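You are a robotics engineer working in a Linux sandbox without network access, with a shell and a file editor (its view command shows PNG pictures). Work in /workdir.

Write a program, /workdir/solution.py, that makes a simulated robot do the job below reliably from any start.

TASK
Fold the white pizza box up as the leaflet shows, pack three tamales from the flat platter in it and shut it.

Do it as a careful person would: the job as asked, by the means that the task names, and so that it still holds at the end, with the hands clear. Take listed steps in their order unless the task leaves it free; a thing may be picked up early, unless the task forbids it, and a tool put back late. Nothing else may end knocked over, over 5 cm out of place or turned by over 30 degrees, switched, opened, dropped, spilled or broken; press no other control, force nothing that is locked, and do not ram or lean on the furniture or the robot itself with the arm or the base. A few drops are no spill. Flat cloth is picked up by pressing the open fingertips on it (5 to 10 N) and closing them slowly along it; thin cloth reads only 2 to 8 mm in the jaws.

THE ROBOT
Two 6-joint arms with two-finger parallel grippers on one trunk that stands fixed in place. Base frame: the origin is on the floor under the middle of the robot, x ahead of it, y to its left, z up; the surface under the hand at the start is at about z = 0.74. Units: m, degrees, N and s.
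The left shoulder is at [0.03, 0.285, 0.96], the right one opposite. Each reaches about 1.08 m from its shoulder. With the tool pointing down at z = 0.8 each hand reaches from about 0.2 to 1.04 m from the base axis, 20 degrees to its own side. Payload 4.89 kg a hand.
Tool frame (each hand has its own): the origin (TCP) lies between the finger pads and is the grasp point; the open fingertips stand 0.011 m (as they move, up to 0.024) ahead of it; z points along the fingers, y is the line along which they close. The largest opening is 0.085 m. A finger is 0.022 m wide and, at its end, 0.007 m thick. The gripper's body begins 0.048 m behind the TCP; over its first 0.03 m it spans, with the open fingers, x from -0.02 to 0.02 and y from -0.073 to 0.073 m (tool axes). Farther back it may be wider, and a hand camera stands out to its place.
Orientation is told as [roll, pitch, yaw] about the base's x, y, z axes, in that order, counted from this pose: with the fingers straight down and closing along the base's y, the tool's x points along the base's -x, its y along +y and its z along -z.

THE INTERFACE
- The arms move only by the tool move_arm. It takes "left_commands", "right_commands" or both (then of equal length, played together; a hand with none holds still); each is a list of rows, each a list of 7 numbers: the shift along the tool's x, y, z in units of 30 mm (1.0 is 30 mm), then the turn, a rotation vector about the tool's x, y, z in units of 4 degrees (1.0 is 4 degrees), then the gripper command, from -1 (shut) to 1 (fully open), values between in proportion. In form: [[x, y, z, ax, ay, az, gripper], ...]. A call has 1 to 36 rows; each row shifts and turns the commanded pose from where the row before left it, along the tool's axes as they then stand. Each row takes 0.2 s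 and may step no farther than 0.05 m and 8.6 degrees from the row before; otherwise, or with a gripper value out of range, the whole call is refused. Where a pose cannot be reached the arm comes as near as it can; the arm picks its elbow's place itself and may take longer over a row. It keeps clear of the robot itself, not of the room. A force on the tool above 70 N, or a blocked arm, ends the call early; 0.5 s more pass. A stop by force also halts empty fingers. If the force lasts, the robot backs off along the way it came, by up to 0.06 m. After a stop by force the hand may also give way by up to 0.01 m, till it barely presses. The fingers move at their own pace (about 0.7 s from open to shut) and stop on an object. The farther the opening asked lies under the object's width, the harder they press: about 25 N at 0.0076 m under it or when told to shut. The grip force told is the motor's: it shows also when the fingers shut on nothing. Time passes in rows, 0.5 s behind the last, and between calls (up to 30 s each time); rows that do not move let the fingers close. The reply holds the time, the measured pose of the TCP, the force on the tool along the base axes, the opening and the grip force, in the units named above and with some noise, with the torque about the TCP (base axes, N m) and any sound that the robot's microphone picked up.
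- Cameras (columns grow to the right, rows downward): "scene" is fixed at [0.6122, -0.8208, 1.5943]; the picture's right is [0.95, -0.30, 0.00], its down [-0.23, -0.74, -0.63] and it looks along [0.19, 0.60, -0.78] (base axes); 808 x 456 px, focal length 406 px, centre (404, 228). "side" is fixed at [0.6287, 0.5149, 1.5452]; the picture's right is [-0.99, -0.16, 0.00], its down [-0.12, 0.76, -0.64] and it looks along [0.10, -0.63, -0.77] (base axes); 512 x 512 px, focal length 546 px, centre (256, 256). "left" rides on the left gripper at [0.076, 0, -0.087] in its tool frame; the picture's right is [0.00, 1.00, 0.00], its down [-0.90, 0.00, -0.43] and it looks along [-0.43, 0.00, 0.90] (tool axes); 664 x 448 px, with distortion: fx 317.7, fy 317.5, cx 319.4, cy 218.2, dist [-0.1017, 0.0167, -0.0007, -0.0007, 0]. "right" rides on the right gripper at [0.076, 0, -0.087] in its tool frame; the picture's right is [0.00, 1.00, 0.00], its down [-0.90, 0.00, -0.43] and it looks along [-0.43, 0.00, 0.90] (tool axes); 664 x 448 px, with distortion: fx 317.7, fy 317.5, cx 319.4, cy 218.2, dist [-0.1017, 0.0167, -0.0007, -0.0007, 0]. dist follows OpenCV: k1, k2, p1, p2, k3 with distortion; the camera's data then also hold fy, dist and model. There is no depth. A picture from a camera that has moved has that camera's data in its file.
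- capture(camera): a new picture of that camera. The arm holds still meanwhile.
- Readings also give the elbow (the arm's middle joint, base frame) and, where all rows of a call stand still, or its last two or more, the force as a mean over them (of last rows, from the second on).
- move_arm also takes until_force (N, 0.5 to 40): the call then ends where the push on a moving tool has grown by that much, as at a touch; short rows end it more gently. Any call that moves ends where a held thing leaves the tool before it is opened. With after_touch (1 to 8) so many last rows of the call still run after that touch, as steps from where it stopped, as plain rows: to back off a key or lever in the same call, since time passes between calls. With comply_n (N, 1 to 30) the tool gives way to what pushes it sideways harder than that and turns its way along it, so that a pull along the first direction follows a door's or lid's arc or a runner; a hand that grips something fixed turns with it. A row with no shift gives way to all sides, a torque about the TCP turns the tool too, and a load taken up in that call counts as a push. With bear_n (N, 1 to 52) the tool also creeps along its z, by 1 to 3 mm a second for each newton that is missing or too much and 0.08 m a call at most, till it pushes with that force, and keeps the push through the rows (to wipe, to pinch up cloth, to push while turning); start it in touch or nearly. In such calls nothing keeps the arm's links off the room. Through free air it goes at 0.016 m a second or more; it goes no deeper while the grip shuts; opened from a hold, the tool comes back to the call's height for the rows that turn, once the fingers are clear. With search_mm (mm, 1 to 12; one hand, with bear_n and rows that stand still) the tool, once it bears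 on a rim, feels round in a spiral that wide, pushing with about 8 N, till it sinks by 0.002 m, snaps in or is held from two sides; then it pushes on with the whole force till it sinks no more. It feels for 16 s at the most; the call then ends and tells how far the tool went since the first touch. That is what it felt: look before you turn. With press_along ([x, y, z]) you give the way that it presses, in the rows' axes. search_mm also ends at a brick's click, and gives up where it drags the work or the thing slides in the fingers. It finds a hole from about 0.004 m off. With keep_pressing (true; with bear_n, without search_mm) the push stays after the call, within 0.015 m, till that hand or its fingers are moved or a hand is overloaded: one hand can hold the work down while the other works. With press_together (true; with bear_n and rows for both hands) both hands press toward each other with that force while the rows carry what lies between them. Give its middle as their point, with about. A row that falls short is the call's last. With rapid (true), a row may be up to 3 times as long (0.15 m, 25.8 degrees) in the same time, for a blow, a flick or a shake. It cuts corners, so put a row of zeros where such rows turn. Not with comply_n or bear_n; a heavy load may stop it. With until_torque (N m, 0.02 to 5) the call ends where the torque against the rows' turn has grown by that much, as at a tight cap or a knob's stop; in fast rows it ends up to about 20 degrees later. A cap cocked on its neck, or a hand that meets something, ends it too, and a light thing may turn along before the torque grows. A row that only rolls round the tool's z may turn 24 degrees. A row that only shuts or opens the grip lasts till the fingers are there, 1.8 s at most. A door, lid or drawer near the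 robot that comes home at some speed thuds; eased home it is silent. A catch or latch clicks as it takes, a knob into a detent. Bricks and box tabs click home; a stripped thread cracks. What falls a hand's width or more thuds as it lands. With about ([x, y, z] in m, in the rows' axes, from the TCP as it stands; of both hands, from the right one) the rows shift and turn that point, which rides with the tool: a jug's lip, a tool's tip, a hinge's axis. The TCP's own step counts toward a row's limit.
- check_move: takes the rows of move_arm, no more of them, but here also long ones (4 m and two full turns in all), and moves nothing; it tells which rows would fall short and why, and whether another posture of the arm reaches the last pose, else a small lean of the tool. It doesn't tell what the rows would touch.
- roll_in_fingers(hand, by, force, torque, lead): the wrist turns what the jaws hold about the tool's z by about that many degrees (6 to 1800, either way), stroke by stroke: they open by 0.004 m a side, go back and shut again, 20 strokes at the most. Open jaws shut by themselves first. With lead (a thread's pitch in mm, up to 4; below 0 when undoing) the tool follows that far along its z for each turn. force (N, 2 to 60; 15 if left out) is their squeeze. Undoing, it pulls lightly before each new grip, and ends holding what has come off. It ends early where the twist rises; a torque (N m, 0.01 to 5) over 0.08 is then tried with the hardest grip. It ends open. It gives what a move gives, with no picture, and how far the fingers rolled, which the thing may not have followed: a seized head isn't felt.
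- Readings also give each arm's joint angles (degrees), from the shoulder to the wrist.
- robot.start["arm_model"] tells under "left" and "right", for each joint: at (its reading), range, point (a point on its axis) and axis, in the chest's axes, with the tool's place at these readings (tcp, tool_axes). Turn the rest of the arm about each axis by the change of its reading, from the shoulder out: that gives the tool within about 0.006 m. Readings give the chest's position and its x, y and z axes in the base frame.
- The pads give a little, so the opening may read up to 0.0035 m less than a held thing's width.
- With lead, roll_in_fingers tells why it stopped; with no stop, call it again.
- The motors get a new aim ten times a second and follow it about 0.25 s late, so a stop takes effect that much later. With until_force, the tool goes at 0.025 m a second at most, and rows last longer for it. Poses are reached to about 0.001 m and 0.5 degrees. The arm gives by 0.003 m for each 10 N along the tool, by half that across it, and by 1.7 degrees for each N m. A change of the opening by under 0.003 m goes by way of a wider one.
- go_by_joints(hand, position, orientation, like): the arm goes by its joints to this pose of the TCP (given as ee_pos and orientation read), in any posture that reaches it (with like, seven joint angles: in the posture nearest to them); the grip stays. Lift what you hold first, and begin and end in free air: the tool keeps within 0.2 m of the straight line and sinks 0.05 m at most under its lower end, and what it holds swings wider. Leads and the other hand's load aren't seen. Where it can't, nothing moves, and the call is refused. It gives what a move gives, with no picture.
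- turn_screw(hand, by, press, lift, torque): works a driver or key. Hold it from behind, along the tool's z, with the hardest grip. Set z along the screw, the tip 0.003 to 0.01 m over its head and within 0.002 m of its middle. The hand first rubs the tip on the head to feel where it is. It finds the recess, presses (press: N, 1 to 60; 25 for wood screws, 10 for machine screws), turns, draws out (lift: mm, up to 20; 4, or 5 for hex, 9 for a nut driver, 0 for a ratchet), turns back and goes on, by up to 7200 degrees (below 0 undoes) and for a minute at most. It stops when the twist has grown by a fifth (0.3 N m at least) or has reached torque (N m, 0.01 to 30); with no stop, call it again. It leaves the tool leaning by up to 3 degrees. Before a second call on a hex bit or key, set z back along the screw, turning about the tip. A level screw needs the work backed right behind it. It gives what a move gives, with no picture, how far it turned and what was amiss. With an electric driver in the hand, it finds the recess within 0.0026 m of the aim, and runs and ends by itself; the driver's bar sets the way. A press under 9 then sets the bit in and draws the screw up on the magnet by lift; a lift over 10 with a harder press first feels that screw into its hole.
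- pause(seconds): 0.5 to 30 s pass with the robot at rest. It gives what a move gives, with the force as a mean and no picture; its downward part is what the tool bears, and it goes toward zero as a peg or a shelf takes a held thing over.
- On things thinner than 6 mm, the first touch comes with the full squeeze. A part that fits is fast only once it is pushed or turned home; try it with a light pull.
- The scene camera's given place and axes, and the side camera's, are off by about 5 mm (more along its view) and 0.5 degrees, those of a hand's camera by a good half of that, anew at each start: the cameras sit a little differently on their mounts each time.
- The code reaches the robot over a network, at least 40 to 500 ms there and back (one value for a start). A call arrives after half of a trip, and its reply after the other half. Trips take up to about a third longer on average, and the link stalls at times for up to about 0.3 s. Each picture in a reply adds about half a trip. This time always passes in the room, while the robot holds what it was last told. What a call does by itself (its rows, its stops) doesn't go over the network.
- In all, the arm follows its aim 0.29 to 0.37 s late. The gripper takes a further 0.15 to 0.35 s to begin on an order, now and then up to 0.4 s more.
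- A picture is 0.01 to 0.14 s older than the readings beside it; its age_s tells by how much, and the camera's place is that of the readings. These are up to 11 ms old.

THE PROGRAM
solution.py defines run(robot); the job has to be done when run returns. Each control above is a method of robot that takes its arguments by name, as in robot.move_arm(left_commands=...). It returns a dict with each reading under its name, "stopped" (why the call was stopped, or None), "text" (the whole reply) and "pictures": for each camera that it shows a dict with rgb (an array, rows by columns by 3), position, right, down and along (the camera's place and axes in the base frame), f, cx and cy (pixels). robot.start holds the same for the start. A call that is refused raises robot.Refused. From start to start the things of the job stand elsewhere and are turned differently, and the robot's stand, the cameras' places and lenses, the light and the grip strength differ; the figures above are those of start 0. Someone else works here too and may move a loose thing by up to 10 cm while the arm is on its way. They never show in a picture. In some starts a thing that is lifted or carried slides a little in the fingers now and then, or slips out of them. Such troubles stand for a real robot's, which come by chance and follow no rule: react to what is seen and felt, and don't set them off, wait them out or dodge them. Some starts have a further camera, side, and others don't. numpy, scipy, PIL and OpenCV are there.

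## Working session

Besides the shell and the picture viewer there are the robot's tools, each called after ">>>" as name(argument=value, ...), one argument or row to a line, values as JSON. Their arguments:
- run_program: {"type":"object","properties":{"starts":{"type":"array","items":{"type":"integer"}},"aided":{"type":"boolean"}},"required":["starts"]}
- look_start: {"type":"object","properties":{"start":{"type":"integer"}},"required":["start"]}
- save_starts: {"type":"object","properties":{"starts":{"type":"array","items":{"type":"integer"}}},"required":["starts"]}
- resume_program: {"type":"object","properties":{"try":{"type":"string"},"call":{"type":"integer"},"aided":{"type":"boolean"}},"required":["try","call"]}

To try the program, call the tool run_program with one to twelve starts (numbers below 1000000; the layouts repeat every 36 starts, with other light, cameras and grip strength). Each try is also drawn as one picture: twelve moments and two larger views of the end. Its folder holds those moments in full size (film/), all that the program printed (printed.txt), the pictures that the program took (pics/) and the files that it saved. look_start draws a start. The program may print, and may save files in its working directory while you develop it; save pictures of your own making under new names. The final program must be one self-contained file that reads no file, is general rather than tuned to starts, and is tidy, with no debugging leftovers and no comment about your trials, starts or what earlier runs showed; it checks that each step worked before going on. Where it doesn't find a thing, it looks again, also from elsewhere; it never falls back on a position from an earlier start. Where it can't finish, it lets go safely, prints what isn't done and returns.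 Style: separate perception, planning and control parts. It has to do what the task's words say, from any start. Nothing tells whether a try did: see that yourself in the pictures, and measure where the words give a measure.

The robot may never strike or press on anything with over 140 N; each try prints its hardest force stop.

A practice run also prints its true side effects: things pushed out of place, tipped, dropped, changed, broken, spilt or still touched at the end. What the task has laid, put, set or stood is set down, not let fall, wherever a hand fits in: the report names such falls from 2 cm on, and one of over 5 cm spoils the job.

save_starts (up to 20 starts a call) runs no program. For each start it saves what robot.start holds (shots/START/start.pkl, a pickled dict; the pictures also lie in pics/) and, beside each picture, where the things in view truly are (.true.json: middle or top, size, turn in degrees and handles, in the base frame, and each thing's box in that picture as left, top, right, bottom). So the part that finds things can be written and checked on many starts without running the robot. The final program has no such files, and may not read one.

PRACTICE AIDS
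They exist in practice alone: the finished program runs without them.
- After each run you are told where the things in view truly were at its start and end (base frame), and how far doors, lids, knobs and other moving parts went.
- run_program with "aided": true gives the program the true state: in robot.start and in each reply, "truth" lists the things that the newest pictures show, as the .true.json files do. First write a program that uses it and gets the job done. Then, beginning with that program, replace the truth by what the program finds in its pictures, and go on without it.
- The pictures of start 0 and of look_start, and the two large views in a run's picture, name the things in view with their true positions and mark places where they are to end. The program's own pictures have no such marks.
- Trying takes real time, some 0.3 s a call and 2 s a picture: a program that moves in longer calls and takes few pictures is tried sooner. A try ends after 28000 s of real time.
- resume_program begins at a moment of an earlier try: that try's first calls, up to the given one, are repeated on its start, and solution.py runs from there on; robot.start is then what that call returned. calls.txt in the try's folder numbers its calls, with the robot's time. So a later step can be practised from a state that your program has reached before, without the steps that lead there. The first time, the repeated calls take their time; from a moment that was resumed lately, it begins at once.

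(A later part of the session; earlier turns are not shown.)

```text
truly, at the start (base frame, m): white pizza box middle [0.812, -0.187, 0.741], turned 144.0 degrees; tamale middle [0.769, 0.152, 0.759], turned -144.0 degrees; white pizza box inside top [0.811, -0.188, 0.743], turned 144.0 degrees; tamale middle [0.69, 0.279, 0.759], turned -145.0 degrees; tamale middle [0.729, 0.215, 0.759], turned -150.0 degrees; flat platter middle [0.729, 0.215, 0.744], turned -148.0 degrees; white pizza box right lid wing middle [0.59, -0.315, 0.741], turned to 0.0 degrees (shut 90.0, open 0.0); white pizza box right back ear middle [0.651, -0.215, 0.741], turned to 0.0 degrees (shut 90.0, open 0.0); white pizza box right side middle [0.721, -0.12, 0.741], turned to 0.0 degrees (shut 90.0, open 0.0); white pizza box lid middle [0.675, -0.373, 0.741], turned to 0.0 degrees (shut 90.0, open 0.0); white pizza box back wall middle [0.742, -0.282, 0.741], turned to -0.0 degrees (shut 90.0, open 0.0); white pizza box lid flap middle [0.611, -0.46, 0.741], turned to 0.0 degrees (shut 90.0, open 0.0); white pizza box right front ear middle [0.791, -0.025, 0.741], turned to -0.0 degrees (shut 90.0, open 0.0); white pizza box left lid wing middle [0.756, -0.437, 0.741], turned to 0.0 degrees (shut 90.0, open 0.0); white pizza box left back ear middle [0.833, -0.349, 0.741], turned to 0.0 degrees (shut 90.0, open 0.0)
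truly, at the end (base frame, m): white pizza box middle [0.67, -0.091, 0.741], turned 179.0 degrees; tamale middle [0.671, -0.043, 0.754], turned 177.0 degrees; white pizza box inside top [0.67, -0.092, 0.743], turned 179.0 degrees; tamale middle [0.67, -0.093, 0.754], turned 179.0 degrees; tamale middle [0.669, -0.149, 0.754], turned 178.0 degrees; white pizza box wall top middle [0.672, -0.002, 0.795], turned to 89.6 degrees (shut 90.0, open 0.0); white pizza box back wall middle [0.668, -0.183, 0.768], turned to 87.7 degrees (shut 90.0, open 0.0); white pizza box right back ear middle [0.611, -0.178, 0.768], turned to 89.5 degrees (shut 90.0, open 0.0); white pizza box left back ear middle [0.725, -0.181, 0.768], turned to 89.5 degrees (shut 90.0, open 0.0); white pizza box front wall middle [0.672, 0.001, 0.768], turned to 89.5 degrees (shut 90.0, open 0.0); flat platter middle [0.729, 0.215, 0.744], turned -148.0 degrees; white pizza box inner wall middle [0.672, -0.006, 0.768], turned to 89.6 degrees (shut 90.0, open 0.0); white pizza box right front ear middle [0.615, -0.001, 0.768], turned to 89.6 degrees (shut 90.0, open 0.0); white pizza box lid middle [0.67, -0.098, 0.791], turned to 94.3 degrees (shut 90.0, open 0.0); white pizza box lid flap middle [0.672, -0.011, 0.766], turned to 85.5 degrees (shut 90.0, open 0.0); white pizza box left front ear middle [0.73, -0.004, 0.768], turned to 89.6 degrees (shut 90.0, open 0.0)
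truly, parts that move: white pizza box right lid wing turns from 90 (shut) to 0 (open) degrees: 0 at the start, 0 to 163.6 on the way, 92.1 at the end; white pizza box right back ear turns from 90 (shut) to 0 (open) degrees: 0 at the start, -60.5 to 162.3 on the way, 89.5 at the end; white pizza box right side turns from 90 (shut) to 0 (open) degrees: 0 at the start, -0.1 to 155.5 on the way, 89.9 at the end; white pizza box lid turns from 90 (shut) to 0 (open) degrees: 0 at the start, -1.6 to 94.3 on the way, 94.3 at the end; white pizza box back wall turns from 90 (shut) to 0 (open) degrees: -0 at the start, -1.9 to 90.5 on the way, 87.7 at the end; white pizza box lid flap turns from 90 (shut) to 0 (open) degrees: 0 at the start, 0 to 104.6 on the way, 85.5 at the end; white pizza box right front ear turns from 90 (shut) to 0 (open) degrees: -0 at the start, -60.5 to 161.3 on the way, 89.6 at the end; white pizza box left lid wing turns from 90 (shut) to 0 (open) degrees: 0 at the start, 0 to 158.7 on the way, 92.1 at the end
The box is folded, packed and shut.

start 3933: the program ran to its end; ended at 676 s after 336 calls; force stops 0; side effects: none; picture: runs/051_start3933/film.png
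truly, at the start (base frame, m): white pizza box middle [0.841, -0.178, 0.741], turned 158.0 degrees; tamale middle [0.851, 0.237, 0.759], turned -131.0 degrees; white pizza box inside top [0.841, -0.18, 0.743], turned 158.0 degrees; tamale middle [0.793, 0.284, 0.759], turned -126.0 degrees; tamale middle [0.909, 0.19, 0.759], turned -125.0 degrees; white pizza box right back ear middle [0.693, -0.245, 0.741], turned to 0.0 degrees (shut 90.0, open 0.0); white pizza box right side middle [0.736, -0.136, 0.741], turned to 0.0 degrees (shut 90.0, open 0.0); white pizza box right lid wing middle [0.658, -0.357, 0.741], turned to 0.0 degrees (shut 90.0, open 0.0); flat platter middle [0.851, 0.237, 0.744], turned -129.0 degrees; white pizza box right front ear middle [0.781, -0.027, 0.741], turned to -0.0 degrees (shut 90.0, open 0.0); white pizza box back wall middle [0.797, -0.288, 0.741], turned to -0.0 degrees (shut 90.0, open 0.0); white pizza box lid middle [0.755, -0.393, 0.741], turned to 0.0 degrees (shut 90.0, open 0.0)
truly, at the end (base frame, m): white pizza box middle [0.766, -0.088, 0.741], turned -180.0 degrees; tamale middle [0.764, -0.036, 0.754], turned -179.0 degrees; white pizza box inside top [0.766, -0.09, 0.743], turned -180.0 degrees; tamale middle [0.764, -0.09, 0.754], turned -179.0 degrees; tamale middle [0.767, -0.146, 0.754], turned -180.0 degrees; white pizza box right back ear middle [0.71, -0.177, 0.768], turned to 89.5 degrees (shut 90.0, open 0.0); white pizza box wall top middle [0.766, 0.0, 0.795], turned to 89.4 degrees (shut 90.0, open 0.0); white pizza box right front ear middle [0.709, 0.0, 0.768], turned to 89.6 degrees (shut 90.0, open 0.0); white pizza box back wall middle [0.767, -0.181, 0.768], turned to 87.7 degrees (shut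 90.0, open 0.0); white pizza box front wall middle [0.766, 0.004, 0.768], turned to 89.5 degrees (shut 90.0, open 0.0); white pizza box inner wall middle [0.766, -0.003, 0.768], turned to 89.8 degrees (shut 90.0, open 0.0); white pizza box lid flap middle [0.766, -0.008, 0.766], turned to 85.5 degrees (shut 90.0, open 0.0); white pizza box lid middle [0.766, -0.095, 0.791], turned to 94.2 degrees (shut 90.0, open 0.0); white pizza box right lid wing middle [0.685, -0.093, 0.771], turned to 91.9 degrees (shut 90.0, open 0.0); white pizza box left back ear middle [0.824, -0.176, 0.768], turned to 89.5 degrees (shut 90.0, open 0.0); white pizza box right side middle [0.68, -0.089, 0.768], turned to 89.7 degrees (shut 90.0, open 0.0)
truly, parts that move: white pizza box right back ear turns from 90 (shut) to 0 (open) degrees: 0 at the start, -58.9 to 161.2 on the way, 89.5 at the end; white pizza box right side turns from 90 (shut) to 0 (open) degrees: 0 at the start, 0 to 155 on the way, 89.7 at the end; white pizza box right lid wing turns from 90 (shut) to 0 (open) degrees: 0 at the start, 0 to 162 on the way, 91.9 at the end; white pizza box right front ear turns from 90 (shut) to 0 (open) degrees: -0 at the start, -59 to 156.3 on the way, 89.6 at the end; white pizza box back wall turns from 90 (shut) to 0 (open) degrees: -0 at the start, -0.7 to 90.5 on the way, 87.7 at the end; white pizza box lid turns from 90 (shut) to 0 (open) degrees: 0 at the start, -1.4 to 94.3 on the way, 94.2 at the end; white pizza box left back ear turns from 90 (shut) to 0 (open) degrees: 0 at the start, -27.4 to 157.3 on the way, 89.5 at the end; white pizza box left lid wing turns from 90 (shut) to 0 (open) degrees: 0 at the start, 0 to 160.9 on the way, 93.5 at the end
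The box is folded, packed and shut.

start 3970: the program ran to its end; ended at 656 s after 310 calls; force stops 0; side effects: none; picture: runs/051_start3970/film.png
truly, at the start (base frame, m): white pizza box middle [0.709, -0.215, 0.741], turned 173.0 degrees; tamale middle [0.843, 0.136, 0.759], turned 18.0 degrees; white pizza box inside top [0.709, -0.217, 0.743], turned 173.0 degrees; tamale middle [0.868, 0.065, 0.759], turned 23.0 degrees; tamale middle [0.818, 0.207, 0.759], turned 24.0 degrees; white pizza box right side middle [0.597, -0.201, 0.741], turned to 0.0 degrees (shut 90.0, open 0.0); white pizza box right back ear middle [0.583, -0.318, 0.741], turned to 0.0 degrees (shut 90.0, open 0.0); white pizza box right front ear middle [0.612, -0.085, 0.741], turned to -0.0 degrees (shut 90.0, open 0.0); flat platter middle [0.843, 0.136, 0.744], turned 20.0 degrees; white pizza box back wall middle [0.695, -0.333, 0.741], turned to -0.0 degrees (shut 90.0, open 0.0); white pizza box front wall middle [0.724, -0.098, 0.741], turned to -0.0 degrees (shut 90.0, open 0.0); white pizza box right lid wing middle [0.578, -0.435, 0.741], turned to 0.0 degrees (shut 90.0, open 0.0); white pizza box wall top middle [0.728, -0.068, 0.741], turned to -0.0 degrees (shut 90.0, open 0.0); white pizza box inner wall middle [0.732, -0.039, 0.741], turned to -0.0 degrees (shut 90.0, open 0.0); white pizza box lid middle [0.681, -0.445, 0.741], turned to 0.0 degrees (shut 90.0, open 0.0)
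truly, at the end (base frame, m): white pizza box middle [0.665, -0.085, 0.741], turned 179.0 degrees; tamale middle [0.672, -0.038, 0.754], turned -1.0 degrees; white pizza box inside top [0.665, -0.086, 0.743], turned 179.0 degrees; tamale middle [0.671, -0.086, 0.754], turned 0.0 degrees; tamale middle [0.671, -0.143, 0.754], turned -1.0 degrees; white pizza box wall top middle [0.667, 0.004, 0.794], turned to 92.0 degrees (shut 90.0, open 0.0); white pizza box back wall middle [0.664, -0.177, 0.768], turned to 87.7 degrees (shut 90.0, open 0.0); white pizza box right back ear middle [0.607, -0.172, 0.768], turned to 89.5 degrees (shut 90.0, open 0.0); white pizza box left back ear middle [0.722, -0.174, 0.768], turned to 89.5 degrees (shut 90.0, open 0.0); white pizza box front wall middle [0.667, 0.007, 0.768], turned to 89.5 degrees (shut 90.0, open 0.0); white pizza box inner wall middle [0.666, 0.0, 0.768], turned to 87.3 degrees (shut 90.0, open 0.0); white pizza box right front ear middle [0.609, 0.005, 0.768], turned to 89.6 degrees (shut 90.0, open 0.0); white pizza box lid flap middle [0.666, -0.004, 0.767], turned to 85.7 degrees (shut 90.0, open 0.0); white pizza box left front ear middle [0.724, 0.003, 0.768], turned to 89.6 degrees (shut 90.0, open 0.0); white pizza box lid middle [0.665, -0.092, 0.792], turned to 94.1 degrees (shut 90.0, open 0.0); white pizza box right lid wing middle [0.584, -0.088, 0.771], turned to 91.8 degrees (shut 90.0, open 0.0)
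truly, parts that move: white pizza box right side turns from 90 (shut) to 0 (open) degrees: 0 at the start, 0 to 153.2 on the way, 89.9 at the end; white pizza box right back ear turns from 90 (shut) to 0 (open) degrees: 0 at the start, -52.8 to 159.2 on the way, 89.5 at the end; white pizza box right front ear turns from 90 (shut) to 0 (open) degrees: -0 at the start, -52.8 to 156.5 on the way, 89.6 at the end; white pizza box back wall turns from 90 (shut) to 0 (open) degrees: -0 at the start, -1 to 90.5 on the way, 87.7 at the end; white pizza box front wall turns from 90 (shut) to 0 (open) degrees: -0 at the start, -0 to 90.3 on the way, 89.5 at the end; white pizza box right lid wing turns from 90 (shut) to 0 (open) degrees: 0 at the start, 0 to 160.7 on the way, 91.8 at the end; white pizza box wall top turns from 90 (shut) to 0 (open) degrees: -0 at the start, -0 to 97.3 on the way, 92 at the end; white pizza box inner wall turns from 90 (shut) to 0 (open) degrees: -0 at the start, -0.4 to 109.5 on the way, 87.3 at the end
The box is folded, packed and shut.

start 4007: the program ran to its end; ended at 751 s after 319 calls; force stops 0; side effects: none; picture: runs/051_start4007/film.png
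truly, at the start (base frame, m): white pizza box middle [0.795, -0.225, 0.741], turned 174.0 degrees; tamale middle [0.854, 0.113, 0.759], turned -18.0 degrees; white pizza box inside top [0.794, -0.227, 0.743], turned 174.0 degrees; tamale middle [0.882, 0.183, 0.759], turned -23.0 degrees; tamale middle [0.909, 0.253, 0.759], turned -17.0 degrees; white pizza box right back ear middle [0.669, -0.33, 0.741], turned to 0.0 degrees (shut 90.0, open 0.0); white pizza box right side middle [0.682, -0.213, 0.741], turned to 0.0 degrees (shut 90.0, open 0.0); white pizza box right front ear middle [0.695, -0.096, 0.741], turned to -0.0 degrees (shut 90.0, open 0.0); white pizza box right lid wing middle [0.667, -0.447, 0.741], turned to 0.0 degrees (shut 90.0, open 0.0); white pizza box back wall middle [0.782, -0.343, 0.741], turned to -0.0 degrees (shut 90.0, open 0.0); white pizza box lid middle [0.769, -0.455, 0.741], turned to 0.0 degrees (shut 90.0, open 0.0); white pizza box front wall middle [0.807, -0.107, 0.741], turned to -0.0 degrees (shut 90.0, open 0.0); flat platter middle [0.882, 0.183, 0.744], turned -21.0 degrees; white pizza box wall top middle [0.811, -0.078, 0.741], turned to -0.0 degrees (shut 90.0, open 0.0); white pizza box inner wall middle [0.814, -0.049, 0.741], turned to -0.0 degrees (shut 90.0, open 0.0); white pizza box left back ear middle [0.894, -0.354, 0.741], turned to 0.0 degrees (shut 90.0, open 0.0)
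truly, at the end (base frame, m): white pizza box middle [0.669, -0.086, 0.741], turned 180.0 degrees; tamale middle [0.674, -0.038, 0.754], turned 0.0 degrees; white pizza box inside top [0.669, -0.087, 0.743], turned 180.0 degrees; tamale middle [0.674, -0.088, 0.754], turned 1.0 degrees; tamale middle [0.675, -0.144, 0.754], turned 0.0 degrees; white pizza box wall top middle [0.67, 0.003, 0.794], turned to 91.9 degrees (shut 90.0, open 0.0); white pizza box back wall middle [0.669, -0.178, 0.768], turned to 87.7 degrees (shut 90.0, open 0.0); white pizza box right back ear middle [0.612, -0.174, 0.768], turned to 89.5 degrees (shut 90.0, open 0.0); white pizza box left back ear middle [0.726, -0.174, 0.768], turned to 89.5 degrees (shut 90.0, open 0.0); white pizza box front wall middle [0.67, 0.006, 0.768], turned to 89.5 degrees (shut 90.0, open 0.0); white pizza box inner wall middle [0.67, -0.001, 0.768], turned to 87.3 degrees (shut 90.0, open 0.0); white pizza box right front ear middle [0.613, 0.003, 0.768], turned to 89.6 degrees (shut 90.0, open 0.0); white pizza box lid flap middle [0.67, -0.005, 0.768], turned to 86.0 degrees (shut 90.0, open 0.0); white pizza box left front ear middle [0.727, 0.003, 0.768], turned to 89.6 degrees (shut 90.0, open 0.0); white pizza box lid middle [0.669, -0.093, 0.792], turned to 93.8 degrees (shut 90.0, open 0.0); white pizza box right lid wing middle [0.588, -0.089, 0.771], turned to 91.6 degrees (shut 90.0, open 0.0)
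truly, parts that move: white pizza box right back ear turns from 90 (shut) to 0 (open) degrees: 0 at the start, -52.5 to 161.5 on the way, 89.5 at the end; white pizza box right side turns from 90 (shut) to 0 (open) degrees: 0 at the start, 0 to 153.1 on the way, 90.2 at the end; white pizza box right front ear turns from 90 (shut) to 0 (open) degrees: -0 at the start, -52.6 to 160.3 on the way, 89.6 at the end; white pizza box right lid wing turns from 90 (shut) to 0 (open) degrees: 0 at the start, 0 to 161.7 on the way, 91.6 at the end; white pizza box back wall turns from 90 (shut) to 0 (open) degrees: -0 at the start, -1.2 to 90.5 on the way, 87.7 at the end; white pizza box lid turns from 90 (shut) to 0 (open) degrees: 0 at the start, -1.6 to 93.8 on the way, 93.8 at the end; white pizza box front wall turns from 90 (shut) to 0 (open) degrees: -0 at the start, -0 to 90 on the way, 89.5 at the end; white pizza box wall top turns from 90 (shut) to 0 (open) degrees: -0 at the start, -0 to 94.8 on the way, 91.9 at the end
The box is folded, packed and shut.
```

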